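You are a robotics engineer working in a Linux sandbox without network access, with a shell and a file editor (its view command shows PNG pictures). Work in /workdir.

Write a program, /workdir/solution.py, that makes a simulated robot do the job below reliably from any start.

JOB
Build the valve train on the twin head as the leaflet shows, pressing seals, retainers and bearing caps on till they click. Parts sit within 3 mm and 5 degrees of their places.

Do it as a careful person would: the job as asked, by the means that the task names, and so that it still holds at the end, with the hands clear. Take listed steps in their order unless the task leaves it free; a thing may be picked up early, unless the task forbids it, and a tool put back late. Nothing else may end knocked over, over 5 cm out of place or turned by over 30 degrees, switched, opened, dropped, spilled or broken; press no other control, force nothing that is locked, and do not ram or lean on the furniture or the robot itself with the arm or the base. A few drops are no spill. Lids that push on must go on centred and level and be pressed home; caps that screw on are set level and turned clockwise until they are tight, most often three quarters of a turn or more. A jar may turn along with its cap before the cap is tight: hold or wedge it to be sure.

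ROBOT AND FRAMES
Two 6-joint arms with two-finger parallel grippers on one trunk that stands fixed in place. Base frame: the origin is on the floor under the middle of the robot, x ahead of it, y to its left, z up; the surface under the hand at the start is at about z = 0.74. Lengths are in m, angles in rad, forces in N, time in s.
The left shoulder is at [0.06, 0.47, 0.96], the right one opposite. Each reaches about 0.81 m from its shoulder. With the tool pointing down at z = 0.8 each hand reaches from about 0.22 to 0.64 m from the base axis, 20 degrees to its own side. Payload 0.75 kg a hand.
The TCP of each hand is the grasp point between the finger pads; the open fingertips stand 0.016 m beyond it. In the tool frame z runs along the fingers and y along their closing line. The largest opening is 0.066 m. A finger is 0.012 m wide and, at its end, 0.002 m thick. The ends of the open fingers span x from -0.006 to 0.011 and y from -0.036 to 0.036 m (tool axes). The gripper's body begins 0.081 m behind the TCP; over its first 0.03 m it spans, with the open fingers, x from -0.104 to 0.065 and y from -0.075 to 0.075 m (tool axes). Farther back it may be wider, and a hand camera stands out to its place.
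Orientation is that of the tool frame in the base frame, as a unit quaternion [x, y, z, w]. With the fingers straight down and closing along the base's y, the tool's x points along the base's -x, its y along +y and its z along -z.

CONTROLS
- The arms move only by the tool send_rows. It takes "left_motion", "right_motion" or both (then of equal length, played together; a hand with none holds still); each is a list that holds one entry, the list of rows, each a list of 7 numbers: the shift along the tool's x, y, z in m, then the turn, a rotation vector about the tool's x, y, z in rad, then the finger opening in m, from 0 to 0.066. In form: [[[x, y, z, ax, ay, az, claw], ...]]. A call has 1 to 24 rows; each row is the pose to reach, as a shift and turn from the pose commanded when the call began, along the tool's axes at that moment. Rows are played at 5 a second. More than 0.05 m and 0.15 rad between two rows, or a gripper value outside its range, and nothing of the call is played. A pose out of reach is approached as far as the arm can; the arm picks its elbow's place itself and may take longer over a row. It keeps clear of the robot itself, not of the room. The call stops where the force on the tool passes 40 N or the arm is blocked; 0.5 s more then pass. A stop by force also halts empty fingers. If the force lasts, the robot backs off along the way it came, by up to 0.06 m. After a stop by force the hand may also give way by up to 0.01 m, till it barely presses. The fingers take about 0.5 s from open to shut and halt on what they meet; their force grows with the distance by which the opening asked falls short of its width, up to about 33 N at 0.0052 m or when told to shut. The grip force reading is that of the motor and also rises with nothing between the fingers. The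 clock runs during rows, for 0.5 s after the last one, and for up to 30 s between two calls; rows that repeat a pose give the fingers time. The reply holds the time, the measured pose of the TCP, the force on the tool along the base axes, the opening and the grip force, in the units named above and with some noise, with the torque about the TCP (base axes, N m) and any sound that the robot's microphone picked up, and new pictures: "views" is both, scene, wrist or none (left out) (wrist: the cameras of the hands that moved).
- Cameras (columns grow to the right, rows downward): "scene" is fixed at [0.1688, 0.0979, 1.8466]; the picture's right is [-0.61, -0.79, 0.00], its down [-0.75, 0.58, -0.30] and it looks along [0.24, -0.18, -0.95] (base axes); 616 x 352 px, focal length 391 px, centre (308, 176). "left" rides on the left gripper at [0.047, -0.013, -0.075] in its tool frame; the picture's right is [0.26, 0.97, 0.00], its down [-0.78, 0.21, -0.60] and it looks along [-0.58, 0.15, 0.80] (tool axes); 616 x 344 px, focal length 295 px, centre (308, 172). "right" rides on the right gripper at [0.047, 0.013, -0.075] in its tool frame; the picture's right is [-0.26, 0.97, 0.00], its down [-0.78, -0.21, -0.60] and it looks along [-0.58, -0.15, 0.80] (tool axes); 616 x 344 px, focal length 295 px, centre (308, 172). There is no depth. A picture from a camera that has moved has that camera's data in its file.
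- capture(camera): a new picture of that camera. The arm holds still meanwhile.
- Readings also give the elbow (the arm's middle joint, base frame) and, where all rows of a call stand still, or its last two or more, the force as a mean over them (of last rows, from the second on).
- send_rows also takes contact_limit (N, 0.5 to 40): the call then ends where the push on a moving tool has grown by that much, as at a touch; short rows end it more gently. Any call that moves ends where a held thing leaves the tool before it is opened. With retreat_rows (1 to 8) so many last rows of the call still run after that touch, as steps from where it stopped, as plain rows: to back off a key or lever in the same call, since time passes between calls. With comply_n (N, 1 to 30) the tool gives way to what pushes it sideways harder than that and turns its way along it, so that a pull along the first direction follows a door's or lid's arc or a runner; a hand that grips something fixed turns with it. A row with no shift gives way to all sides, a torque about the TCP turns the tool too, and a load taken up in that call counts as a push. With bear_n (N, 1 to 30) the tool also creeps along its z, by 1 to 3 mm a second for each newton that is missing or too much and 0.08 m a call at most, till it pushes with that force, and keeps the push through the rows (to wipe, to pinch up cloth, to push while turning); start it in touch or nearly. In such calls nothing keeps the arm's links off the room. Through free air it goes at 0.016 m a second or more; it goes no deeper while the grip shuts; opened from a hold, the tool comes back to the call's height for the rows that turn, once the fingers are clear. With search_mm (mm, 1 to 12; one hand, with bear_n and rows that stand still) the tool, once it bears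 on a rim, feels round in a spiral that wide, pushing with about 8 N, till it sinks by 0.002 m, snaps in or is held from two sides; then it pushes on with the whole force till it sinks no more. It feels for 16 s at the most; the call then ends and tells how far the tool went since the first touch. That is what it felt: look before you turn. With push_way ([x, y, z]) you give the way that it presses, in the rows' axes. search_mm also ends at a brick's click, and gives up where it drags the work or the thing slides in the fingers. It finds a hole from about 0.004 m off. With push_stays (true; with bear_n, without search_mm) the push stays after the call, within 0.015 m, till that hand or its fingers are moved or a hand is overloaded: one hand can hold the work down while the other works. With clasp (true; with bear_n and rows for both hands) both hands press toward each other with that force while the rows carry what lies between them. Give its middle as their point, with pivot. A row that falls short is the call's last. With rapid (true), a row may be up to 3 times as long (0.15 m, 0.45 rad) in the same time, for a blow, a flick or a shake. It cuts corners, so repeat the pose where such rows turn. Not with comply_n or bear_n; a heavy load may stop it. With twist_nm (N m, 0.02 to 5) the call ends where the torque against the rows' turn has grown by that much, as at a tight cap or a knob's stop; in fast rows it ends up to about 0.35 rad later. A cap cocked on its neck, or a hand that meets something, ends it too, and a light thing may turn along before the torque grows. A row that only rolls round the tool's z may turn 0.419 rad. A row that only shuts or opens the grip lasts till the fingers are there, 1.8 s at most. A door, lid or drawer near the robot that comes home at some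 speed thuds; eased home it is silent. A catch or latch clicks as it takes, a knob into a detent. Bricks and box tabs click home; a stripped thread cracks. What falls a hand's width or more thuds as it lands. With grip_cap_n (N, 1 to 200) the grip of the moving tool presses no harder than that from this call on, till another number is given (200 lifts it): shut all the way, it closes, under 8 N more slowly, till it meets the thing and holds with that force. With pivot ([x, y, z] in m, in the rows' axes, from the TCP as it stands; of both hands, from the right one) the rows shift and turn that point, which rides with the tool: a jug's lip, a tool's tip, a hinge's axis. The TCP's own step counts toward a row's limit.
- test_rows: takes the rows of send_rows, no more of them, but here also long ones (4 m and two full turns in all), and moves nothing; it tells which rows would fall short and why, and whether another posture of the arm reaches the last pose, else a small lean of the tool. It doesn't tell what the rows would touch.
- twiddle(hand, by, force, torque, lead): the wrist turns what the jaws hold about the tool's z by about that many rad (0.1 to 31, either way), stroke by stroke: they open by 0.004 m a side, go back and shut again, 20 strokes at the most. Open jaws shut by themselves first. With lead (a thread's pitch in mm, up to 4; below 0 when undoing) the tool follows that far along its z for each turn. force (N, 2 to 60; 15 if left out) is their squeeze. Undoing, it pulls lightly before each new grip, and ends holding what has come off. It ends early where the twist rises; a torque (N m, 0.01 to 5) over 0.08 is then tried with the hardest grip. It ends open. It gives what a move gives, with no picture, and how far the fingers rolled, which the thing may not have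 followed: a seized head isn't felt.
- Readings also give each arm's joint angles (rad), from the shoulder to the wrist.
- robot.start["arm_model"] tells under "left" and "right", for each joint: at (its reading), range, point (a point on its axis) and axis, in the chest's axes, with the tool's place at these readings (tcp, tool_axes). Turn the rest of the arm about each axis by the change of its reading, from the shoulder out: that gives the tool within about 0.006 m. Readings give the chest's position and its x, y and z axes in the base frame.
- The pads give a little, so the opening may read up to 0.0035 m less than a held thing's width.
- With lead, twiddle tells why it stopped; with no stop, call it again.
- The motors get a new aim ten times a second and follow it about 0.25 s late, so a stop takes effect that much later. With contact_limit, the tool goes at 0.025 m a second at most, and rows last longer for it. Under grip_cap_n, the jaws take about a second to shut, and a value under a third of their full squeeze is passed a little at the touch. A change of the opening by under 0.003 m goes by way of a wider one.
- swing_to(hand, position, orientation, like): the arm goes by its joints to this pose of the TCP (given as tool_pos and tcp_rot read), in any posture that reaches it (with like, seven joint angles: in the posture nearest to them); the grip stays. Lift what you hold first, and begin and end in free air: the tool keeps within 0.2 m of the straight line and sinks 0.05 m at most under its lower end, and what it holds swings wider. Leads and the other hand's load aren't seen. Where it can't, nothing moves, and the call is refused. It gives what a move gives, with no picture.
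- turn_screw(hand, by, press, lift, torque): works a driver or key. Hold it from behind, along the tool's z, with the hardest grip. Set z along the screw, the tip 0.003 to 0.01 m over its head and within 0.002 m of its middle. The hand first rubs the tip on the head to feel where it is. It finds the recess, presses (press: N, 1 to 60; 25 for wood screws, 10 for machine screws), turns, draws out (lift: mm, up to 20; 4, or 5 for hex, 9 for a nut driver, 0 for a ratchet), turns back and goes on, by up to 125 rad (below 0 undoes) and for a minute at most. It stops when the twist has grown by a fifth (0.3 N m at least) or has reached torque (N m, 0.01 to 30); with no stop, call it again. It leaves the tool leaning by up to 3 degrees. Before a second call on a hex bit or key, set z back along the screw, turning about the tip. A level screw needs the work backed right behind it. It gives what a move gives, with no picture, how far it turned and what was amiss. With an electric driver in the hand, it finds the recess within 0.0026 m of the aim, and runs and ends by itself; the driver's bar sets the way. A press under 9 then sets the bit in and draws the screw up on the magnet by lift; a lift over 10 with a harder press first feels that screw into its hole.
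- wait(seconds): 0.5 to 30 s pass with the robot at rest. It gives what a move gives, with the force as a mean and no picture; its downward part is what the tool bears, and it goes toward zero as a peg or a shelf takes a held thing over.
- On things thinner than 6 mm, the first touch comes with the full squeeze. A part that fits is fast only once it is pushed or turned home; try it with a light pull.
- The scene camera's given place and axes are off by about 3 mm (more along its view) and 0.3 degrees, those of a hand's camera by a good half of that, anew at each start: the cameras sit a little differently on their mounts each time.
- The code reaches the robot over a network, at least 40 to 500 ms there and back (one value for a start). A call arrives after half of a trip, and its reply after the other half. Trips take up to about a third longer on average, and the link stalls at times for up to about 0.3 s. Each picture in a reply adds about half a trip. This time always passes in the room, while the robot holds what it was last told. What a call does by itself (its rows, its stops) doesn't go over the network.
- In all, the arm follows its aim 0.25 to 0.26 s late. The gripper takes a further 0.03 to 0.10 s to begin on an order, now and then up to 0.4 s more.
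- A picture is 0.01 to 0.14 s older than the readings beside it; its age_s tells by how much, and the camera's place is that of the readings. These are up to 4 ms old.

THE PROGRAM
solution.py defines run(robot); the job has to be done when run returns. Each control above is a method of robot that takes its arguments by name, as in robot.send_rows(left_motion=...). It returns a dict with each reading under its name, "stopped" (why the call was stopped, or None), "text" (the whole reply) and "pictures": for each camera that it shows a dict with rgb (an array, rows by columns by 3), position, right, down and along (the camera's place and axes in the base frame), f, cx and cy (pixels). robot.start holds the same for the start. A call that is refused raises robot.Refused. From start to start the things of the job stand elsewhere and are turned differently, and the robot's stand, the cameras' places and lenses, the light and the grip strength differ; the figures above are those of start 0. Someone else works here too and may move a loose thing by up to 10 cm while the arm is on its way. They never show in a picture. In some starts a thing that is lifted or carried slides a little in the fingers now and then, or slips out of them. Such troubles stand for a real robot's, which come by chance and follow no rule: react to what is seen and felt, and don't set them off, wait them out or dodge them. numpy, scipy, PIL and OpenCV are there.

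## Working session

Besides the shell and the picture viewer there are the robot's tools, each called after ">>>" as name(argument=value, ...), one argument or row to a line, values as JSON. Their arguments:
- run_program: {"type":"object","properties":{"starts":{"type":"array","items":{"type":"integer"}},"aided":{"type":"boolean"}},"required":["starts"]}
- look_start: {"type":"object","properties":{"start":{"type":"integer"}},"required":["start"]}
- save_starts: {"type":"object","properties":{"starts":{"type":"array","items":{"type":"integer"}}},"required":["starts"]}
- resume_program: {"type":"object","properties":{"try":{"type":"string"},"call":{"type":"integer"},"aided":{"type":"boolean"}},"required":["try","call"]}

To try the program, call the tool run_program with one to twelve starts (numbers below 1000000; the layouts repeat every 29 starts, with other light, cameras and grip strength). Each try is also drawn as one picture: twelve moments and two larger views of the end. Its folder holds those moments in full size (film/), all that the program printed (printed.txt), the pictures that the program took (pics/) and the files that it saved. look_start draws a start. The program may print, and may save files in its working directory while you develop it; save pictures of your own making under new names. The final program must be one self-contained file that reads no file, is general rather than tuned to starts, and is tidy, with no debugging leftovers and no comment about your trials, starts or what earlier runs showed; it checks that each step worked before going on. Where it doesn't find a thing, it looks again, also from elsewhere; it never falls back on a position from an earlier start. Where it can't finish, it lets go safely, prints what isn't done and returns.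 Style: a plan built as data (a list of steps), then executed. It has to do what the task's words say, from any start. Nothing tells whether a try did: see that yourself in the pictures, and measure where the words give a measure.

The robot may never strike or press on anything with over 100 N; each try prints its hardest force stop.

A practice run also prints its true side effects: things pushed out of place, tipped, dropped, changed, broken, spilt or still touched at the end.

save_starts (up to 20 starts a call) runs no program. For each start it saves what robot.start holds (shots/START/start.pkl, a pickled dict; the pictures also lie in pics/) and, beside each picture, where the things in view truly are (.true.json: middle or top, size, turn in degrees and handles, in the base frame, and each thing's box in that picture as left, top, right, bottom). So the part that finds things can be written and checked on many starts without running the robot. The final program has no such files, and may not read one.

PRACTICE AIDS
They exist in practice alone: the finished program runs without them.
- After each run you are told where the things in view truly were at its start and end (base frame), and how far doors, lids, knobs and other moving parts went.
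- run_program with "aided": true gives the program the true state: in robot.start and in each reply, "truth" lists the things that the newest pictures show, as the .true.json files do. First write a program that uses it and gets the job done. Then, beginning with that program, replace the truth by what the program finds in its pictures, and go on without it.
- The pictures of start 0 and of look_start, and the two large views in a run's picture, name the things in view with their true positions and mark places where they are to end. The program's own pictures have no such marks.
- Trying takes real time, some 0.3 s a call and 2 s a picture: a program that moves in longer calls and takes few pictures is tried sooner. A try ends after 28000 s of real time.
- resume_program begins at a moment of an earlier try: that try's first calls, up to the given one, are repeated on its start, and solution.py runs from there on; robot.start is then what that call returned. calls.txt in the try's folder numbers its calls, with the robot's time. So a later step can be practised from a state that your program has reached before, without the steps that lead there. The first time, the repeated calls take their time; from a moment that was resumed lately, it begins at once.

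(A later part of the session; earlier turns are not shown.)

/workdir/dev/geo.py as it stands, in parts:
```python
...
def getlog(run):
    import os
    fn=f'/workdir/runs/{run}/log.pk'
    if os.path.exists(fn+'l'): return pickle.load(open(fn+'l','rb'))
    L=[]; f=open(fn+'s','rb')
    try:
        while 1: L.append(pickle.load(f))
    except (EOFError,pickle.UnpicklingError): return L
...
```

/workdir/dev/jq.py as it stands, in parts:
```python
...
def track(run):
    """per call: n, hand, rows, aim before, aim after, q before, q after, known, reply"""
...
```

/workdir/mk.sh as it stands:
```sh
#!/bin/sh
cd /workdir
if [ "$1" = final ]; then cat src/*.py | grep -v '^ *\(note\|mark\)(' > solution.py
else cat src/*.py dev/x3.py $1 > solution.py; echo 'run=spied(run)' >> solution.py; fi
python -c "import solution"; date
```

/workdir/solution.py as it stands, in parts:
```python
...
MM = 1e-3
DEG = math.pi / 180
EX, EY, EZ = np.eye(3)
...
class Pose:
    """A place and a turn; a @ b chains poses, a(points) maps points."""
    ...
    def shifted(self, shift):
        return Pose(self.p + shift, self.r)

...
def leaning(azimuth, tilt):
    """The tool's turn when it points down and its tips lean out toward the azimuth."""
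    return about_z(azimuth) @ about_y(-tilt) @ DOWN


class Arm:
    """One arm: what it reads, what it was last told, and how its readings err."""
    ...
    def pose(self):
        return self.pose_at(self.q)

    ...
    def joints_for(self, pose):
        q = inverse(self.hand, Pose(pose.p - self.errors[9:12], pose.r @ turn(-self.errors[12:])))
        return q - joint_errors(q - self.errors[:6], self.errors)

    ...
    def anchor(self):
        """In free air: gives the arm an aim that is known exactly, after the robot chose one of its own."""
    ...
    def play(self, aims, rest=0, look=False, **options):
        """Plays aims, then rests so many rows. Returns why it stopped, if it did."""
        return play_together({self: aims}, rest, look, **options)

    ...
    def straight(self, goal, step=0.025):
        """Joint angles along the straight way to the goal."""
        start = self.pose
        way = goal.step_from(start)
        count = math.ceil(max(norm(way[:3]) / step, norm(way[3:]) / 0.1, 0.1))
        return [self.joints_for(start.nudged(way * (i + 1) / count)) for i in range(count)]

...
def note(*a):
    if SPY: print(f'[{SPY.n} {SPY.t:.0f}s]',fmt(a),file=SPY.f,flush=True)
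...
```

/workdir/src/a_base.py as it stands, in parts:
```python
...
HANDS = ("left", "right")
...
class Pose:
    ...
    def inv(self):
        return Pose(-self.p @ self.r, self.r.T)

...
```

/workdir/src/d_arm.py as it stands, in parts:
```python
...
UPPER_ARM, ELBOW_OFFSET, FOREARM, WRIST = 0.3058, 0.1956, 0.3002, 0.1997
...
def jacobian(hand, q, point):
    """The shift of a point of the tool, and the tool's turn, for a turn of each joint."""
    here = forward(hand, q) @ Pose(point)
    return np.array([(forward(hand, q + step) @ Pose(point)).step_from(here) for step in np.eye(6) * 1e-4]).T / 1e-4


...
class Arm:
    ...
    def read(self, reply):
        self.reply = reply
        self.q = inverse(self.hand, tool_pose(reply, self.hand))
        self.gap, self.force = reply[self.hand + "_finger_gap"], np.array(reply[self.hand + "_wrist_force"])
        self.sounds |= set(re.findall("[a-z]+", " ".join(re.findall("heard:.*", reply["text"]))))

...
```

View /workdir/v/a.png

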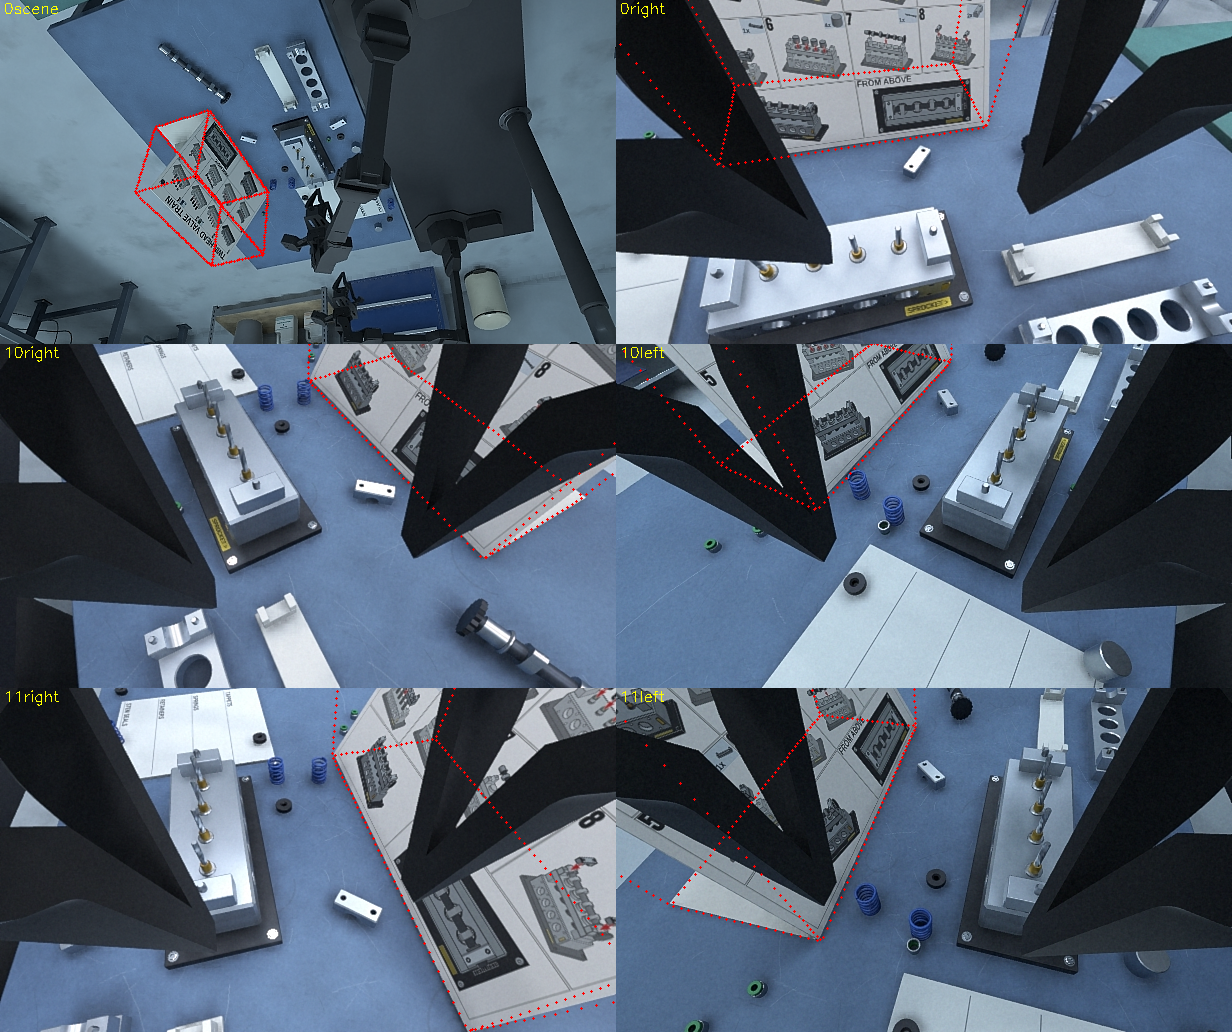

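```bash
cd /workdir; export OMP_NUM_THREADS=1; cat > dev/jq3.py <<'E'
exec(open('/workdir/dev/jq.py').read())
def tau(c):
    h=c['h']; r=c['r']; w=np.r_[r[h+'_wrist_force'],r[h+'_wrist_torque']]; return -jacobian(h,c['q1'],np.zeros(3)).T@w
if 'jq3' in sys.argv[0]:
  for run in ['013_start0','013_start2','013_start9','013_start17']:
    C=[c for c in track(run) if c['known']]
    for h in HANDS:
        D=[c for c in C if c['h']==h]; E=np.array([c['a1']-c['q1'] for c in D]); T=np.array([tau(c) for c in D]); out=[]
        for j in range(6):
            A=np.c_[E[:,j],np.ones(len(E)),[UPPER_ARM*math.sin(c['q1'][1]+ELBOW_OFFSET) for c in D],[math.sin(c['q1'][1]+c['q1'][2]) for c in D]]
            k=np.linalg.lstsq(A,T[:,j],rcond=None)[0]; res=T[:,j]-A@k
            out.append('K%.0f sdT%.2f res%.2f'%(k[0],T[:,j].std(),res.std()))
        print(run,h,len(D),' | '.join(out))
E
python dev/jq3.py; cat > /tmp/a.py <<'E'
exec(open('/workdir/dev/jq3.py').read())
np.set_printoptions(precision=0,suppress=True,linewidth=200,formatter={'float':lambda x:'%4.0f'%x})
for c in track('013_start17'):
    if 33<=c['n']<=45 or 58<=c['n']<=70: print(c['n'],c['rows'],'da',(c['a1']-c['a0'])[[0,1,2,4]]*1e3,'dq',(c['q1']-c['q0'])[[0,1,2,4]]*1e3,'e',(c['a1']-c['q1'])[[0,1,2,4]]*1e3,'tau',tau(c)[[0,1,2,4]]*100)
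E
python /tmp/a.py
```

```text
013_start0 left 350 K25 sdT0.42 res0.41 | K52 sdT1.48 res1.24 | K73 sdT1.74 res1.60 | K3 sdT0.12 res0.12 | K20 sdT1.27 res1.25 | K0 sdT0.03 res0.03
013_start0 right 413 K40 sdT0.35 res0.31 | K102 sdT2.54 res1.87 | K139 sdT1.95 res1.49 | K9 sdT0.14 res0.13 | K10 sdT1.21 res1.19 | K0 sdT0.03 res0.03
013_start2 left 197 K41 sdT0.60 res0.56 | K74 sdT2.28 res1.75 | K12 sdT1.99 res1.97 | K1 sdT0.16 res0.16 | K11 sdT1.38 res1.36 | K1 sdT0.04 res0.03
013_start2 right 467 K23 sdT0.29 res0.28 | K74 sdT1.50 res1.12 | K103 sdT1.49 res1.12 | K1 sdT0.12 res0.12 | K7 sdT0.89 res0.84 | K-0 sdT0.04 res0.04
013_start9 left 421 K39 sdT0.64 res0.62 | K32 sdT1.65 res1.54 | K21 sdT1.98 res1.93 | K3 sdT0.18 res0.18 | K2 sdT1.52 res1.52 | K-0 sdT0.03 res0.03
013_start9 right 319 K12 sdT0.37 res0.36 | K56 sdT2.04 res1.75 | K85 sdT2.00 res1.69 | K6 sdT0.14 res0.14 | K9 sdT1.38 res1.37 | K2 sdT0.04 res0.04
013_start17 left 382 K21 sdT0.36 res0.35 | K29 sdT1.43 res1.27 | K123 sdT2.07 res1.65 | K4 sdT0.10 res0.09 | K-18 sdT1.44 res1.42 | K-1 sdT0.04 res0.04
013_start17 right 37 K-9 sdT0.37 res0.35 | K19 sdT1.41 res1.34 | K143 sdT2.05 res1.58 | K6 sdT0.11 res0.11 | K-52 sdT1.40 res1.35 | K2 sdT0.02 res0.02
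33 10 da [-115  254 -436  204] dq [-114  221 -432  208] e [  -2   -1  -27    5] tau [ -44 -171 -311 -239]
34 2 da [  -0  -23   81  -70] dq [   0    4   50  -55] e [  -3  -28    3  -10] tau [   6  119  256  185]
35 1 da [   7  -18   15  -19] dq [   3  -11   30  -33] e [   2  -35  -12    4] tau [ -11  118  363  290]
36 1 da [  -6   38   -3   -6] dq [  -1    2    6  -13] e [  -4    1  -21   10] tau [ -49   97   76   18]
37 1 da [   0    4    7   -8] dq [  -1   11    3    1] e [  -3   -6  -17    2] tau [ -27  -47 -224 -189]
38 1 da [   1    4    9  -19] dq [   0    0    2  -15] e [  -2   -2  -10   -2] tau [  18  182   52  -48]
39 1 da [  -0    4   14  -10] dq [   0    4   15  -17] e [  -3   -2  -11    5] tau [  -5  171  101    5]
40 1 da [  -0    4   -4   -2] dq [  -1    9   -1   -0] e [  -3   -7  -15    3] tau [  20  -57 -221 -181]
41 1 da [   1    5   13  -18] dq [   0    7   -2   -7] e [  -3   -9   -0   -8] tau [  -3  212  114    1]
42 1 da [   0    5    8  -10] dq [  -1    4    6  -11] e [  -2   -8    1   -7] tau [ -11  244  121   -8]
43 1 da [   4    5    5  -10] dq [   0    1   13  -17] e [   2   -5   -6    1] tau [ -69  151  110   24]
44 1 da [   1    5    1  -10] dq [   1    8    3   -4] e [   2   -8   -8   -5] tau [   4  -73 -214 -172]
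45 1 da [  -3    5    8  -10] dq [  -0    1    7  -13] e [  -1   -4   -7   -2] tau [  10  393  238   30]
58 2 da [  10   36   47  -61] dq [   8    3   57  -72] e [   5   -6   -7    5] tau [   4   96   53    1]
59 1 da [   1    1    2  -12] dq [   2    5   -0   -4] e [   4  -10   -5   -4] tau [  28   98  -14  -49]
60 1 da [  -9   13  -12    9] dq [  -3   11   -1    1] e [  -2   -8  -16    3] tau [   2   19 -176 -120]
61 1 da [   6    6    4  -18] dq [  -0    4   -1  -11] e [   5   -6  -10   -4] tau [  29   32  -75  -75]
62 1 da [  -0    6   14  -10] dq [   1    7    2   -8] e [   3   -7    1   -6] tau [   7  146  128   36]
63 1 da [   0    6    4  -10] dq [   1    2    6  -11] e [   3   -3   -0   -5] tau [   0  198  111    8]
64 1 da [  -4    6    4  -10] dq [  -1   11    2   -9] e [  -1   -7    1   -6] tau [  27  186  125   21]
65 1 da [   1    7    3  -10] dq [   0    6    3   -9] e [   0   -7    1   -7] tau [ -14  196   85   -7]
66 1 da [   1    7    3  -10] dq [   0    7    3  -10] e [   1   -8    2   -7] tau [ -25  218  144   30]
67 1 da [   1    7    3  -10] dq [   1    8    2   -7] e [   1   -9    3   -9] tau [  31  159   69   -7]
68 1 da [  -5    7    3  -10] dq [  -1    4    7  -16] e [  -3   -6   -2   -4] tau [  33  161  129   34]
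69 1 da [   0    7    3  -10] dq [  -0    8    2   -8] e [  -3   -7   -1   -5] tau [ -39  188  113   17]
70 1 da [   1    7    2   -9] dq [   0    4    0   -4] e [  -3   -5    2  -10] tau [ -54  324  123  -15]
```

```bash
cd /workdir; export OMP_NUM_THREADS=1; cat > /tmp/a.py <<'E'
exec(open('/workdir/dev/jq3.py').read())
np.set_printoptions(precision=1,suppress=True,linewidth=200)
for run in ['013_start0','013_start17']:
    C=[c for c in track(run) if c['known']]
    for h in HANDS:
        D=[c for c in C if c['h']==h]
        if len(D)<100: continue
        Y=np.array([c['r'][h+'_wrist_force'] for c in D])
        for mode in ('pos6','full','pos3','damp'):
            A=[]
            for c in D:
                q=c['q1']; J=jacobian(h,q,np.zeros(3)); e=c['a1']-q
                if mode=='pos6': P=np.linalg.pinv(J[:3].T)
                elif mode=='full': P=np.linalg.inv(J.T)[:3]
                elif mode=='pos3': P=np.c_[np.linalg.inv(J[:3,:3].T),np.zeros((3,3))]
                else: P=np.linalg.solve(J@J.T+.01*np.eye(6),J)[:3]
                u,f,t=math.sin(q[1]+ELBOW_OFFSET),math.sin(q[1]+q[2]),math.sin(q[1]+q[2]+q[4])
                A.append(np.c_[-P*e,P[:,[1,1,1,1,2,2,2,4,4]]*[1,u,f,t,1,f,t,1,t]])
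            A=np.array(A); w=np.ones(len(D))
            for _ in range(5):
                k=np.linalg.lstsq((A*w[:,None,None]).reshape(-1,A.shape[2]),(Y*w[:,None]).ravel(),rcond=None)[0]; res=Y-A@k; w=1/np.sqrt(1+(res**2).sum(1)/4)
            print(run,h,mode,k[:6],'med res',np.median(abs(res),0),'p90',np.percentile(abs(res),90,0))
E
python /tmp/a.py
```

```text
013_start0 left pos6 [ 34.8  83.8 158.4  86.9 138.8   0. ] med res [2.  2.1 1. ] p90 [7.2 6.8 2.8]
013_start0 left full [ 15.8  61.1  27.8  -7.5 -53.6  -0.8] med res [2.3 2.4 1.3] p90 [6.7 6.8 3.6]
013_start0 left pos3 [20.9 74.  37.3  0.   0.  -0. ] med res [2.4 2.2 1.2] p90 [6.8 7.5 3. ]
013_start0 left damp [ 20.4 107.1  81.7  -5.2  -4.9  -4. ] med res [2.3 2.3 0.8] p90 [6.9 7.5 2.3]
013_start0 right pos6 [ 36.  118.3 201.4  52.2 150.6   0. ] med res [1.9 1.5 1.4] p90 [5.4 4.5 4.4]
013_start0 right full [ 33.5  68.1  59.4   6.8 -67.6  -8.8] med res [1.9 1.4 1.6] p90 [5.  4.5 6.9]
013_start0 right pos3 [28.7 89.5 59.5 -0.   0.   0. ] med res [2.1 1.7 1.6] p90 [5.3 5.1 5.5]
013_start0 right damp [ 36.  119.  111.3  -4.2 -30.5  -4.8] med res [2.  1.5 1.1] p90 [5.4 4.7 4.5]
013_start17 left pos6 [ 20.   92.2 278.7  10.4 258.3  -0. ] med res [2.6 1.6 0.9] p90 [6.5 4.  2.4]
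013_start17 left full [ 25.2  75.5  60.1  43.6 -54.8 -17.6] med res [2.9 1.6 1. ] p90 [7.1 3.9 2.5]
013_start17 left pos3 [29.8 85.6 63.3  0.  -0.   0. ] med res [3.2 1.9 1.2] p90 [7.3 4.2 3.3]
013_start17 left damp [ 22.3 122.3 115.2  39.3 -20.3  -8.5] med res [2.8 1.6 0.8] p90 [7.1 4.2 1.9]
```

```bash
cd /workdir; export OMP_NUM_THREADS=1; cat > /tmp/a.py <<'E'
exec(open('/workdir/dev/jq3.py').read())
np.set_printoptions(precision=0,suppress=True,linewidth=200,formatter={'float':lambda x:'%4.0f'%x})
def rad(c): 
    h=c['h']; u=np.array([math.cos(c['q1'][0]),math.sin(c['q1'][0]),0]); f=np.array(c['r'][h+'_wrist_force']); return f@u,f[2]
k=0
for run in ['013_start17']:
    C=track(run)
    for p,c in zip(C,C[1:]):
        row=c['r']; 
        if abs(c['a1']-c['a0']).max()<1e-4 and c['known'] and p['h']==c['h'] and row[c['h']+'_finger_gap']>.06 and k<12:
            k+=1; print(c['n'],c['rows'],'dq',(c['q1']-c['q0'])[[0,1,2,4]]*1e3,'e',(c['a1']-c['q1'])[[0,1,2,4]]*1e3,'F',np.array(rad(p)),np.array(rad(c)))
L=getlog('013_start17')
for n in (36,37): print(L[n][2]['text'])
print(L[37][1])
E
python /tmp/a.py
```

```text
24 2 dq [  -0    0   -8    7] e [   1  -32  -20    2] F [  -1   -4] [   7   -3]
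49 2 dq [  -0    2   -6    5] e [  -0  -38  -17    3] F [   2   -4] [   4   -3]
74 2 dq [  -0   -3   -1    2] e [  -1  -33  -20    5] F [   0   -5] [   1   -5]
149 2 dq [  -0   -1   -1    2] e [   3  -41  -16    4] F [   2   -4] [   1   -4]
time: 102.8
left_tool_pos: [0.4023, 0.5194, 1.0009]
left_tcp_rot: [-0.082, 0.996, -0.018, 0.011]
left_wrist_force: [3.7, -0.2, 0.1]
left_wrist_torque: [0.05, 0.06, 0.0]
left_finger_gap: 0.066
left_grip_force: 0.0
left_joint angles: [-0.166, -0.037, 0.0, 1.813, 0.04, 1.347, -0.012]
left_elbow: [0.1079, 0.4782, 1.262]
right_tool_pos: [0.424, -0.0161, 0.8658]
right_tcp_rot: [-0.367, 0.928, 0.039, 0.05]
right_wrist_force: [0.3, 1.7, 1.7]
right_wrist_torque: [-0.15, 0.07, 0.01]
right_finger_gap: 0.0133
right_grip_force: 33.2
right_joint angles: [0.888, 0.831, 0.0, 0.923, 0.019, 1.262, 0.129]
right_elbow: [0.225, -0.2669, 1.118]
right joints allow a turn about the tool's z of: [2.793, -3.142]
chest position: [-0.0, 0.0001, 0.9601]
chest axes: [[1.0, 0.0, 0.0], [0.0, 1.0, 0.0], [0.0, 0.0, 1.0]]
time: 103.6
left_tool_pos: [0.4023, 0.5194, 1.0009]
left_tcp_rot: [-0.082, 0.996, -0.018, 0.011]
left_wrist_force: [2.1, 0.2, -0.1]
left_wrist_torque: [0.03, 0.08, -0.02]
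left_finger_gap: 0.066
left_grip_force: 0.0
left_joint angles: [-0.166, -0.037, 0.0, 1.813, 0.04, 1.347, -0.012]
left_elbow: [0.1079, 0.4782, 1.262]
right_tool_pos: [0.424, -0.0186, 0.8584]
right_tcp_rot: [-0.365, 0.929, 0.033, 0.045]
right_wrist_force: [-6.7, -7.5, 0.8]
right_wrist_torque: [0.11, 0.0, -0.02]
right_finger_gap: 0.0133
right_grip_force: 33.2
right_joint angles: [0.888, 0.843, 0.0, 0.923, 0.012, 1.264, 0.136]
right_elbow: [0.226, -0.2659, 1.1151]
right joints allow a turn about the tool's z of: [2.793, -3.142]
chest position: [-0.0, 0.0001, 0.9601]
chest axes: [[1.0, 0.0, 0.0], [0.0, 1.0, 0.0], [0.0, 0.0, 1.0]]
{'right_motion': [[[0.0009715433281211605, -0.0013114136982971258, 0.0041932990819029126, 0.005849832608511383, 0.002463623354418101, 0.0034821781484247437, 0.0]]]}
```

```bash
cd /workdir; cp solution.py old/sol_013.py; cat > dev/exp5.py <<'E'
def run(robot):
    arm=Arm(robot,'right'); goal=Pose((0.43,-0.10,0.95),leaning(0.3,10*DEG))
    def show(tag):
        u=np.array([math.cos(arm.q[0]),math.sin(arm.q[0]),0]); v=np.cross(EZ,u); m=arm.pose.p-goal.p
        note(tag,'rtz',np.array([m@u,m@v,m[2]])/MM,'e',((arm.aim-arm.q)[[0,1,2,4]]*1e3).round(),'F',np.array([arm.force@u,arm.force@v,arm.force[2]]).round())
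    def wait(): arm.read(robot.wait(seconds=0.5)); show('  wait')
    arm.anchor(); arm.run(arm.straight(goal)); show('go'); wait(); wait()
    for i in range(5): arm.play([]); show('zero')
    for i in range(6):
        goal=goal.shifted(-4*MM*EZ); arm.run([arm.joints_for(goal)]); show('down'); wait(); arm.play([]); show('  zero')
    for i in range(6):
        goal=goal.shifted(-4*MM*EZ); arm.run([arm.joints_for(goal)],rest=3); show('down rest3'); wait()
    for i in range(6):
        goal=goal.shifted(-4*MM*EZ); arm.run(arm.straight(goal,step=1*MM)); show('down slow'); wait()
E
./mk.sh dev/exp5.py; sed -i 's/^run=spied(run)$/def outer(robot,inner=run):\n    global SPY\n    SPY=Spy(robot); inner(SPY)\nrun=outer/' solution.py; tail -5 solution.py
```

```text
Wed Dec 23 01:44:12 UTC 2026
        goal=goal.shifted(-4*MM*EZ); arm.run(arm.straight(goal,step=1*MM)); show('down slow'); wait()
def outer(robot,inner=run):
    global SPY
    SPY=Spy(robot); inner(SPY)
run=outer
```

>>> run_program(
  starts=[0],
  aided=true,
)

```text
start 0: the program ran to its end; ended at 56 s after 51 calls; force stops 0; side effects: none; picture: runs/014_start0/film.png
truly, at the start (base frame, m): blue valve spring middle [0.502, 0.292, 0.764], turned 38.0 degrees; bucket tappet middle [0.292, 0.2, 0.752], turned 151.0 degrees; blue valve spring middle [0.289, 0.273, 0.758], turned 108.0 degrees; bucket tappet middle [0.331, 0.024, 0.752], turned -180.0 degrees; blue valve spring middle [0.569, 0.278, 0.764], turned 83.0 degrees; bucket tappet middle [0.4, 0.413, 0.752], turned -102.0 degrees; blue valve spring middle [0.359, 0.2, 0.764], turned -88.0 degrees; bucket tappet middle [0.439, 0.313, 0.758], turned -170.0 degrees; cam housing middle [0.339, -0.334, 0.764],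 turned -91.0 degrees; camshaft middle [0.445, -0.361, 0.77], turned -102.0 degrees; stem seal middle [0.319, 0.345, 0.752], turned -105.0 degrees; spring retainer middle [0.371, 0.081, 0.745], turned -160.0 degrees; stem seal middle [0.618, 0.248, 0.746], turned 96.0 degrees; spring retainer middle [0.584, -0.082, 0.745], turned 162.0 degrees; spring retainer middle [0.381, 0.313, 0.751], turned -76.0 degrees; spring retainer middle [0.354, -0.028, 0.745], turned 148.0 degrees
truly, at the end (base frame, m): blue valve spring middle [0.502, 0.292, 0.764], turned 38.0 degrees; bucket tappet middle [0.292, 0.2, 0.752], turned 151.0 degrees; blue valve spring middle [0.289, 0.273, 0.758], turned 108.0 degrees; bucket tappet middle [0.331, 0.024, 0.752], turned -180.0 degrees; blue valve spring middle [0.569, 0.278, 0.764], turned 83.0 degrees; bucket tappet middle [0.4, 0.413, 0.752], turned -102.0 degrees; blue valve spring middle [0.359, 0.2, 0.764], turned -88.0 degrees; bucket tappet middle [0.439, 0.313, 0.758], turned -170.0 degrees; cam housing middle [0.339, -0.334, 0.764], turned -91.0 degrees; camshaft middle [0.445, -0.361, 0.77], turned -102.0 degrees; stem seal middle [0.319, 0.345, 0.752], turned -105.0 degrees; spring retainer middle [0.371, 0.081, 0.745], turned -160.0 degrees; stem seal middle [0.618, 0.248, 0.746], turned 96.0 degrees; spring retainer middle [0.584, -0.082, 0.745], turned 162.0 degrees; spring retainer middle [0.381, 0.313, 0.751], turned -76.0 degrees; spring retainer middle [0.354, -0.028, 0.745], turned 148.0 degrees
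```

```bash
cd /workdir; cat runs/014_start0/notes.txt | cut -c1-120
```

```text
[2 2s] go rtz [-1.2 -0.5  0.3] e [ -1.  -3. -18.  -5.] F [-9.  1. -1.]
[3 4s]   wait rtz [-0.5 -0.5  0.4] e [ -2.  -4. -15.  -5.] F [-8.  0. -1.]
[4 5s]   wait rtz [-0.4 -0.6  0.5] e [ -2.  -3. -17.  -3.] F [-8. -1. -0.]
[5 6s] zero rtz [-0.3 -0.6  0.6] e [ -2.  -4. -15.  -3.] F [-7. -1. -1.]
[6 6s] zero rtz [-0.2 -0.6  0.6] e [ -1.  -3. -16.  -2.] F [-7. -1.  1.]
[7 7s] zero rtz [-0.  -0.6  0.7] e [ -1.  -4. -15.  -2.] F [-6.  1. -0.]
[8 8s] zero rtz [ 0.1 -0.6  0.7] e [ -1.  -4. -15.  -2.] F [-7.  0.  1.]
[9 9s] zero rtz [ 0.2 -0.6  0.7] e [ -1.  -4. -14.  -3.] F [-6.  0. -1.]
[10 9s] down rtz [1.3 0.1 1.1] e [ 2. -8.  3. -5.] F [-2.  0.  1.]
[11 10s]   wait rtz [1.2 0.6 0.7] e [ 1. -8.  1. -4.] F [-0. -0.  2.]
[12 11s]   zero rtz [0.9 0.6 0.4] e [ 1. -7. -1. -3.] F [-0.  0.  2.]
[13 12s] down rtz [ 0.9 -0.4  1.7] e [ -1. -10.   9. -14.] F [ 1. -0.  2.]
[14 13s]   wait rtz [ 0.8 -0.4  1.3] e [ -1. -11.   9. -15.] F [ 1. -0.  2.]
[15 14s]   zero rtz [ 0.8 -0.6  1.2] e [ -0. -11.   9. -15.] F [ 1. -1.  2.]
[16 15s] down rtz [ 1.3 -0.2  3. ] e [  3. -23.   7. -12.] F [5. 0. 2.]
[17 16s]   wait rtz [1.1 0.2 2.1] e [  3. -24.   6. -11.] F [ 7. -0.  1.]
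[18 17s]   zero rtz [1.  0.2 2. ] e [  3. -24.   5. -10.] F [ 6. -0.  2.]
[19 17s] down rtz [0.8 0.2 0.4] e [ 1. -6. -3. -1.] F [-2.  0.  1.]
[20 18s]   wait rtz [ 0.9 -0.5 -0.6] e [ 1. -8. -3. -0.] F [-3.  0.  1.]
[21 19s]   zero rtz [ 0.8 -0.6 -0.8] e [ 1. -8. -4.  1.] F [-2.  2.  2.]
[22 20s] down rtz [ 0.6 -0.4  1.1] e [  4.  -8.   4. -11.] F [-2.  1.  2.]
[23 21s]   wait rtz [ 0.6 -0.3  0.8] e [  4.  -9.   5. -12.] F [-1. -1.  2.]
[24 22s]   zero rtz [ 0.6 -0.3  0.6] e [  4. -10.   5. -12.] F [-0.  0.  2.]
[25 23s] down rtz [ 1.5 -0.5  1.1] e [ 3. -6. -0. -1.] F [ 1. -1.  2.]
[26 24s]   wait rtz [ 1.3 -0.4  0.7] e [ 3. -8.  2. -4.] F [-0. -0.  1.]
[27 25s]   zero rtz [ 1.2 -0.5  0.6] e [ 3. -8.  1. -4.] F [ 0. -0.  2.]
[28 26s] down rest3 rtz [ 0.8 -0.5  1.4] e [ 2. -5.  0. -5.] F [ 1. -0.  2.]
[29 27s]   wait rtz [ 0.7 -0.4  1. ] e [ 2. -6. -1. -4.] F [ 1. -1.  2.]
[30 28s] down rest3 rtz [1.1 0.7 0.7] e [ 2. -7.  1. -4.] F [2. 0. 2.]
[31 30s]   wait rtz [0.9 0.7 0.4] e [ 2. -7. -1. -3.] F [ 1. -1.  2.]
[32 31s] down rest3 rtz [ 0.7 -0.9  0.6] e [-2. -8.  2. -7.] F [ 0. -0.  2.]
[33 32s]   wait rtz [ 0.6 -0.9  0.3] e [-1. -9.  3. -9.] F [1. 0. 3.]
[34 33s] down rest3 rtz [ 1.1 -1.   0.1] e [ 6. -7. -2. -0.] F [2. 0. 3.]
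[35 35s]   wait rtz [ 0.9 -0.9 -0.3] e [ 4. -7. -4.  2.] F [ 0. -1.  3.]
[36 36s] down rest3 rtz [0.6 0.3 0.4] e [ 3. -5. -4. -0.] F [ 0. -1.  2.]
[37 37s]   wait rtz [0.4 0.3 0.1] e [ 3. -4. -6.  1.] F [1. 0. 2.]
[38 38s] down rest3 rtz [1.2 0.5 0.1] e [ 0. -7. -1. -1.] F [1. 1. 2.]
[39 40s]   wait rtz [ 1.1  0.5 -0.2] e [ 0. -7. -2.  0.] F [0. 1. 3.]
[40 41s] down slow rtz [ 0.6 -0.3  0.3] e [-2. -5. -5.  0.] F [ 1. -0.  3.]
[41 42s]   wait rtz [ 0.3 -0.8 -0.2] e [-1. -5. -7.  2.] F [ 2. -0.  3.]
[42 43s] down slow rtz [0.9 0.6 2. ] e [ 3. -4. -1. -4.] F [1. 0. 2.]
[43 44s]   wait rtz [0.7 0.7 1.7] e [ 3. -3. -3. -2.] F [1. 1. 3.]
[44 46s] down slow rtz [0.7 0.5 2. ] e [-0. -3. -3. -3.] F [1. 0. 3.]
[45 47s]   wait rtz [0.6 0.5 1.7] e [-0. -3. -4. -2.] F [ 0. -0.  2.]
[46 49s] down slow rtz [0.3 0.7 0.3] e [-1. -4. -6.  0.] F [-1. -0.  2.]
[47 50s]   wait rtz [0.2 0.6 0.1] e [-1. -5. -5. -1.] F [-1.  0.  2.]
[48 52s] down slow rtz [ 0.9 -0.9  0.9] e [ 0. -4. -5.  2.] F [1. 0. 3.]
[49 53s]   wait rtz [ 0.7 -1.   0.6] e [-0. -4. -5.  1.] F [1. 0. 3.]
[50 54s] down slow rtz [ 0.1 -0.1  0.4] e [ 4. -3. -8.  3.] F [ 1. -1.  3.]
[51 56s]   wait rtz [0.  0.4 0. ] e [  3.  -3. -10.   4.] F [ 1. -0.  2.]
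```

```bash
cd /workdir; export OMP_NUM_THREADS=1; awk -F'[][ ]' '$2>=556 && $2<=590' runs/013_start2/notes.txt | cut -c1-200 | grep -v centre; python dev/mk_view.py 3 2 200x150 013_2:557,558,563,574,575,579 013_0:607,608,709
```

```text
[556 874s] at [-0.3 -0.2  0.5] [ 1.  -0.8  1.8]
[557 876s] shut 28.9 [-0.2 -0.6  0.7]
[558 877s] travel left 0.98 28 3.0
[560 885s] hold 0.75 96.88 [ 0.4  0.2 -0.5  0.5 -3.  -0.5]
[560 885s] head 0.62 292.5 [ 5.  -0.3 -1.7  0.  -0.1 -0.2]
[561 886s] hold 0.82 102.88 [ 0.  -0.1  0.3 -0.6  0.5  0.6]
[561 886s] head 0.59 227.08 [-0.5  1.2 -0.  -0.2 -0.2 -0.1]
[568 893s] lower 19.24 [ 1.1  0.1 21.4] [  9.2 -17.9  -3. ]
[569 894s] lower 15.43 [ 1.8 -1.  20.8] [-3.   6.4  5.3]
[570 898s]   ! stopped in row 5 (left hand): it sank and bears again, or is held from two sides; the commanded pose is now the measured one the left tool went since the first touch: [-0.0006, -0.0016,
[570 898s] felt [ 1.3 -3.1  9.8] [-1.4  1.1  1.4]
[571 899s] lower 6.9 [-0.  -0.3 12. ] [-9.1 17.6 -0.3]
[574 903s] travel left 0.84 4 1.59
[575 904s] hold 0.77 95.77 [ -1.4  -0.1  -3.1   0.  -14.1  -0. ]
[575 904s] head 0.52 227.28 [-2.   3.2  1.   0.2  0.2  0.5]
[576 906s] hold 0.85 108.16 [-0.2  0.   0.1  0.  -1.4 -0. ]
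[576 906s] head 0.65 349.67 [0.  0.1 0.2 0.  0.2 0.1]
[583 913s] lower 19.99 [-19.9  32.9  24.3] [-2.4  2.5  5.2]
[584 914s] lower 15.68 [-19.6  32.7  24.2] [-3.9  5.   9.6]
[585 931s]   ! None left hand out of reach, approached as far as the arm can: row 5 (row 5: joint 2 at its end (1 is at the shoulder); short by 0.0 m and 0.0 rad) / the left tool went since the first 
[585 931s] felt [-22.2  35.7  23.6] [-4.8  8.8  6.7]
[588 934s] travel left 0.0 4 3.0
[589 936s]   ! stopped in row 6 (left hand): the force on the tool passed its limit at 52 N (the readings are from after the stop); the commanded pose is now the measured one stopped in row 6 (left haTraceback (most recent call last):
  File "/workdir/dev/mk_view.py", line 26, in <module>
    run,calls=a.split(':'); R=Run(run.replace('_','_start')); ims+=[R.picture(int(n),sc,crop) for n in calls.split(',')]
                                                                    ~~~~~~~~~^^^^^^^^^^^^^^^^
  File "/workdir/dev/mk_view.py", line 15, in picture
    v=s.view(n); im=cv2.resize((255*(v.rgb[...,::-1]/255)**.8).astype(np.uint8),None,fx=sc,fy=sc,interpolation=cv2.INTER_CUBIC); c=None
  File "/workdir/dev/mk_view.py", line 9, in view
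    r=s.L[n][2]; hand=hand or list(r['pictures'])[0]; a=s.arms[hand]; a.read(r); v=a.look(); v.reply=r; v.n=n; v.tool=a.pose
                              ~~~~~~~~~~~~~~~~~~~^^^
IndexError: list index out of range
```

```bash
cd /workdir; export OMP_NUM_THREADS=1; python dev/mk_view.py 2 2 330x200 013_2:560,561,575,576 013_0:607,608
```

```text
(no output)
```

View /workdir/v/a.png

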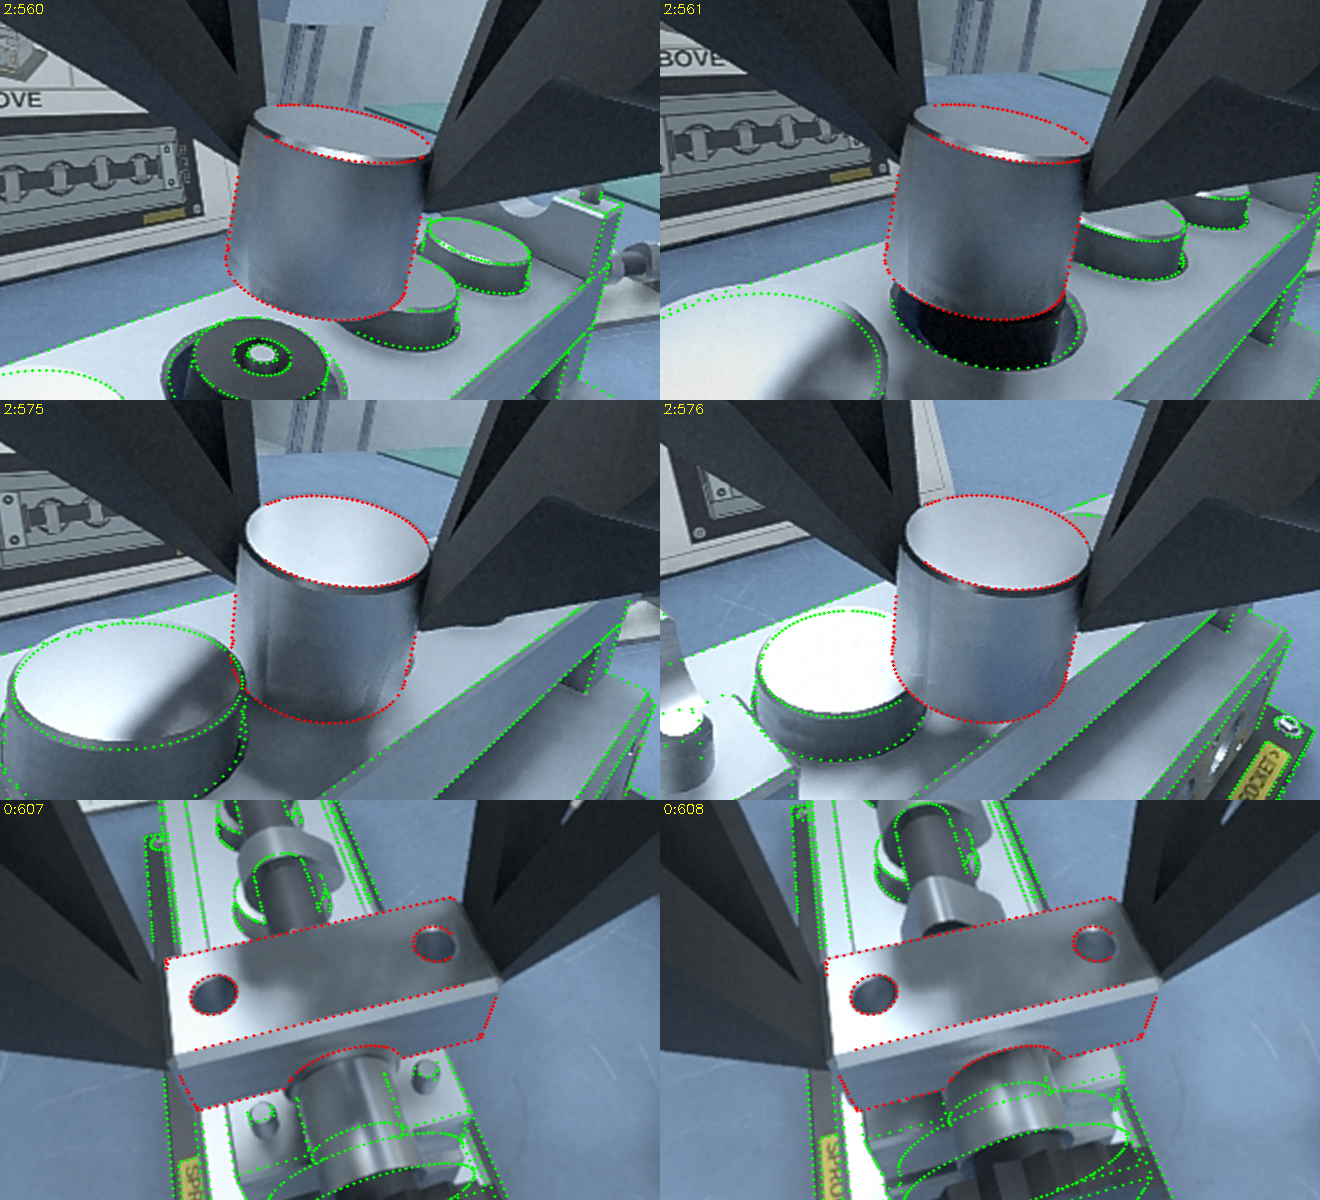

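```bash
cd /workdir; export OMP_NUM_THREADS=1; awk -F'[][ ]' '$2>=600' runs/013_start0/notes.txt | grep "==\|head\|hold\|felt\|MISHAP\|confirm" | cut -c1-110 | head -60; grep "==\|ASTRAY\|MISHAP\|felt\|confirm" runs/013_start9/notes.txt | cut -c1-120
```

```text
[607 862s] hold 0.72 139.68 [-1.4 -0.1  0.3  0.5 -0.7  0.3]
[607 862s] head 0.44 464.6 [-0.2  0.2  0.5 -0.6 -0.  -0. ]
[608 864s] hold 0.7 137.9 [ 0.1  0.  -0.2 -0.3  0.2 -0.2]
[608 864s] head 0.45 498.81 [ 0.3 -0.1  0.7  0.   0.   0.1]
[612 883s] felt [-1.1  0.2 11.7] [21.1  6.   9. ]
[616 887s] hold 0.69 139.09 [-0.2 -0.1  0.2  0.3 -0.4  0.1]
[616 887s] head 0.47 506.58 [-0.4 -0.4 -0.9  0.3  0.1 -0.1]
[617 888s] hold 0.73 144.75 [ 0.1  0.1 -0.2 -0.3  0.1 -0.2]
[617 888s] head 0.45 500.2 [ 0.  -0.  -0.   0.  -0.1 -0. ]
[626 911s] felt [-0.2  0.3 12.6] [10.1  8.4  9.1]
[630 915s] hold 0.7 137.1 [-0.2 -0.   0.1  0.5 -0.6  0.2]
[630 915s] head 0.46 481.21 [ 0.2 -0.3  0.3  0.   0.1 -0. ]
[631 917s] hold 0.75 146.74 [ 0.3  0.1 -0.5 -1.1  0.1 -0.5]
[631 917s] head 0.47 514.42 [-0.5 -0.1 -0.3 -0.  -0.2 -0. ]
[637 938s] felt [-0.2  2.  12.8] [11.6  9.7  9.9]
[642 946s] hold 0.73 140.76 [-0.  -0.1  0.2  0.6  0.1  0.5]
[647 951s] MISHAP it does not go into its seat
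[647 951s] == bearing cap right cost 0.56 tilt 4.0 0.71(546,-332,9|0) to [ 98.2   0.  123.7]
[655 964s] hold 0.82 156.7 [-1.5 -0.  -1.4  0.6 -0.3  0.2]
[655 964s] head 0.57 180.76 [ 0.1 -0.8  0.  -0.   0.1 -0.2]
[656 965s] hold 0.82 156.45 [ 0.1 -0.  -0.2  0.3 -0.3  0.2]
[656 965s] head 0.51 151.4 [-0.1  0.6  0.4  0.1 -0.  -0.5]
[665 988s] felt [-0.7  5.3 11.8] [-10.  -13.9  12.1]
[669 992s] hold 0.77 147.33 [-0.1 -0.  -0.1  0.1 -1.5 -0.2]
[669 992s] head 0.54 178.01 [-0.5  0.3  0.5 -0.2 -0.1  0.2]
[670 993s] hold 0.84 161.28 [ 0.1  0.  -0.2 -0.2  0.  -0.1]
[670 993s] head 0.57 187.71 [ 0.3  0.1 -0.4 -0.  -0.   0.1]
[679 1016s] felt [-1.   3.6 12. ] [10.5 -0.3 11.1]
[683 1020s] hold 0.81 154.84 [-0.1 -0.   0.2 -0.  -0.   0. ]
[683 1020s] head 0.55 182.43 [-0.2 -0.2  0.1 -0.  -0.   0.1]
[684 1021s] hold 0.84 159.7 [ 0.1  0.  -0.1  0.1 -0.1  0. ]
[684 1021s] head 0.53 181.17 [ 0.6  0.1  0.2 -0.   0.1  0.1]
[693 1044s] felt [-1.3  6.2 12. ] [-3.1 -5.1  8.7]
[698 1051s] hold 0.72 137.64 [ 0.1  0.1  0.  -0.4  0.4 -0. ]
[703 1057s] MISHAP it does not go into its seat
[703 1057s] == bearing cap right cost 3.89 tilt 22.0 0.73(546,-332,9|0) to [ 98.2   0.  123.7]
[709 1070s] hold 0.54 105.66 [-0.3 -0.3  0.2 -0.3 -9.5  0.1]
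[709 1070s] head 0.45 264.41 [-0.3 -0.9  2.7 -0.9 -0.2 -0.1]
[710 1071s] hold 0.55 108.46 [-0.4  0.2  0.7 -0.3 -0.  -0.2]
[710 1071s] head 0.49 437.82 [-0.4  0.6 -1.9  0.6 -0.1 -0.1]
[720 1095s] felt [-0.6  0.1  5. ] [20.4  1.5  8.7]
[724 1100s] hold 0.59 116.31 [-0.1  0.1  0.2 -0.1 -0.  -0.1]
[724 1100s] head 0.56 447.47 [ 0.4 -1.2 -0.6  0.1  0.2  0.1]
[725 1101s] hold 0.55 109.37 [ 0.  -0.   0.  -0.1  0.1 -0.1]
[725 1101s] head 0.56 467.7 [-0.4  0.2 -0.1  0.1 -0.  -0.1]
[735 1115s] felt [ 0.7  4.6 -1.2] [-4.8 -3.4 -0.7]
[740 1119s] hold 0.56 111.34 [ 0.2 -0.1 -0.3  0.  -0.1  0. ]
[740 1119s] head 0.57 439.61 [-0.4 -4.1  0.3 -0.2  0.2  0.1]
[741 1121s] hold 0.56 110.59 [-0.1  0.   0.3  0.1  0.1  0. ]
[741 1121s] head 0.56 490.62 [ 0.1 -0.2 -0.3  0.3 -0.1  0. ]
[751 1135s] felt [ 0.9  4.4 -1.3] [-1.2 -0.9  5.5]
[757 1144s] hold 0.71 143.48 [-0.2 -0.1 -0.7  1.1  9.7  0.5]
[762 1150s] MISHAP it does not go into its seat
[762 1150s] == bearing cap right cost 4.31 tilt 13.0 0.64(546,-332,9|0) to [ 98.2   0.  123.7]
[768 1160s] hold 0.76 149.9 [-0.8 -0.2  1.4  0.9 -2.6  0.4]
[768 1160s] head 0.63 167.12 [-0.2 -0.2  0.1 -0.3  0.1 -0.1]
[769 1161s] hold 0.71 141.36 [ 0.1  0.  -0.1  0.1  0.1  0.1]
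[769 1161s] head 0.64 165.94 [ 0.3  0.1  0.1  0.1 -0.1 -0.2]
[784 1175s] head 0.64 169.55 [-0.4  0.2 -0.9 -0.2  0.1  0.2]
[784 1175s] confirm True 0.88 150.92 0.98 [-0.1 -0.7 -0.8 -1.5  0.6  0.1]
[14 33s] == stem seal right cost 0.55 tilt 4.0 0.66(348,42,6|0) to [63.  0. 65.]
[44 97s] confirm True 0.71 34.28 0.66 [ 1.1  0.7 -1.4  2.3 -2.9  0. ]
[44 97s] == stem seal left cost 4.18 tilt 22.0 0.75(511,159,12|0) to [-63.   0.  65.]
[74 132s] confirm True 0.7 65.67 0.69 [-0.4  1.6  1.3  0.7  0.1 -0. ]
[74 132s] == stem seal left cost 5.49 tilt 30.0 0.73(420,166,12|0) to [-21.   0.  65.]
[87 156s] felt [ 0.8 -1.6  4.1] [-4.4  4.6  1. ]
[111 194s] felt [ 1.9 -2.8  1.4] [ 1.8 -4.3 13.4]
[133 214s] confirm True 0.74 28.81 0.67 [-0.5  0.6  0.6 -1.1 -0.8 -0. ]
[133 214s] == stem seal left cost 8.28 tilt 48.0 0.76(494,277,12|0) to [21.  0. 65.]
[162 252s] confirm True 0.99 11.88 0.54 [-0.1  0.1 -0.1 -0.3  0.1 -0. ]
[162 252s] == valve spring right cost 0.14 tilt 4.0 0.70(367,-167,17|1) to [63.  0. 62.]
[201 298s] confirm False 0.66 52.46 0.95 [ 2.7  1.4 -6.   0.6 -2.6  0. ]
[201 298s] == valve spring left cost 1.59 tilt 22.0 0.73(471,388,18|1) to [-63.   0.  62.]
[233 338s] confirm False 0.57 46.95 0.96 [ 2.8 -2.  -4.  -1.3 -2.1 -0. ]
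[233 338s] == valve spring left cost 2.67 tilt 30.0 0.44(531,234,18|14) to [-21.   0.  62.]
[234 342s] == valve spring left cost 2.91 tilt 30.0 0.67(536,231,18|4) to [-21.   0.  62.]
[268 381s] confirm False 0.0 0.0 0.01 [0. 0. 0. 0. 0. 0.]
[268 381s] == valve spring left cost 5.8 tilt 45.96 0.51(282,320,11|88) to [21.  0. 62.]
[306 426s] confirm False 0.25 16.32 0.68 [-0.6 -0.2 -0.5 -0.1  1.   0. ]
[306 426s] == spring retainer right cost 0.89 tilt 4.0 0.62(342,-9,5|0) to [63.  0. 95.]
[326 455s] confirm True 0.82 101.18 0.92 [ 0.5  0.5 -1.2 -0.9 -0.4  0. ]
[326 455s] == spring retainer right cost 1.39 tilt 13.0 0.67(578,-114,5|0) to [21.  0. 95.]
[352 484s] confirm True 0.86 109.62 0.91 [ 0.6  0.5 -1.3 -1.2  1.9 -0. ]
[352 484s] == spring retainer left cost 2.03 tilt 22.0 0.69(664,260,5|0) to [-63.   0.  95.]
[370 511s] felt [ 1.4 -1.3 -0.7] [-3.3  3.5  2.5]
[398 537s] confirm True 0.0 0 0.39 [-0.   0.2 -0.9  0.   0.   0. ]
[398 537s] == spring retainer left cost 4.07 tilt 37.0 0.75(631,134,5|0) to [-21.   0.  95.]
[423 566s] confirm True 0.85 83.51 0.6 [ 1.  -1.3 -1.1  0.7  0.4  0. ]
[423 566s] == cam housing right cost 0.66 tilt 4.0 0.55(335,-345,22|0) to [ 0.   0.  81.5]
[445 614s] felt [ 1.  -2.5  8.6] [-10.   -7.6   1.8]
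[472 654s] felt [ 0.7 -0.5  7.7] [8.6 9.4 6. ]
[498 682s] felt [ 0.4  0.6 -5.6] [-3.1 -2.8  1.2]
[503 687s] confirm False 0.75 267.63 0.93 [-0.4 -1.5  1.7 -1.2 -0.  -0.1]
[503 687s] == tappet left cost 4.15 tilt 30.0 0.77(371,296,18|0) to [-63.   0.  86.]
[521 717s] felt [0.2 0.2 3.5] [-4.2  4.6  0.6]
[534 733s] felt [ 0.2 -0.3  4.1] [-1.8  2.6  3.6]
[549 751s] felt [-0.3 -2.3  9. ] [-1.8  2.   1.2]
[560 764s] MISHAP it does not go into its seat
[560 764s] == tappet left cost 4.75 tilt 37.0 0.89(421,208,18|0) to [-21.   0.  86.]
[580 789s] confirm False 0.66 40.79 1.0 [ 0.9 -0.6 -0.5 -0.8 -0.2  0. ]
[580 789s] == tappet right cost 4.2 tilt 30.0 0.70(612,-60,11|1) to [63.  0. 86.]
[601 819s] confirm False 0.69 50.01 1.0 [ 1.2 -0.8  1.4  0.  -2.7 -0. ]
[601 819s] == tappet left cost 5.81 tilt 43.0 0.82(490,114,18|0) to [21.  0. 86.]
[619 855s] felt [-1.   0.7  9.3] [-7.9 11.3 -1. ]
[639 874s] confirm False 0.85 39.86 1.0 [ 0.8 -0.3  1.   0.2 -2.4 -0. ]
[639 874s] == tappet left cost 8.05 tilt 30.0 0.79(371,296,18|0) to [-63.   0.  86.]
[658 903s] felt [ 0.3 -1.8  2.5] [-0.8  2.   1.3]
[678 922s] confirm False 0.56 38.05 1.0 [ 1.  -1.1 -0.4  0.1 -0.6 -0. ]
[678 922s] == camshaft right cost 0.35 tilt 4.0 0.47(480,-386,30|0) to [  0.    0.  123.7]
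[703 957s] confirm False 0.58 122.32 0.34 [ 0.4  1.  -2.5  0.5 -0.   0. ]
[703 957s] == bearing cap right cost 0.74 tilt 4.0 0.36(591,-191,10|1) to [ 98.2   0.  123.7]
[722 995s] felt [ 1.6 -4.6  5.5] [-7.1 -6.2  8.4]
[734 1012s] felt [ 0.6  3.3 -0.1] [-3.9 -2.9  0.6]
[754 1029s] confirm True 0.78 117.49 0.98 [-0.2  0.5 -0.8 -0.3  0.4  0.3]
[780 1098s] == bearing cap right cost 2.96 tilt 22.0 0.31(238,-631,9|2) to [-98.2   0.  123.7]
[782 1108s] ASTRAY it is not where it was seen
```

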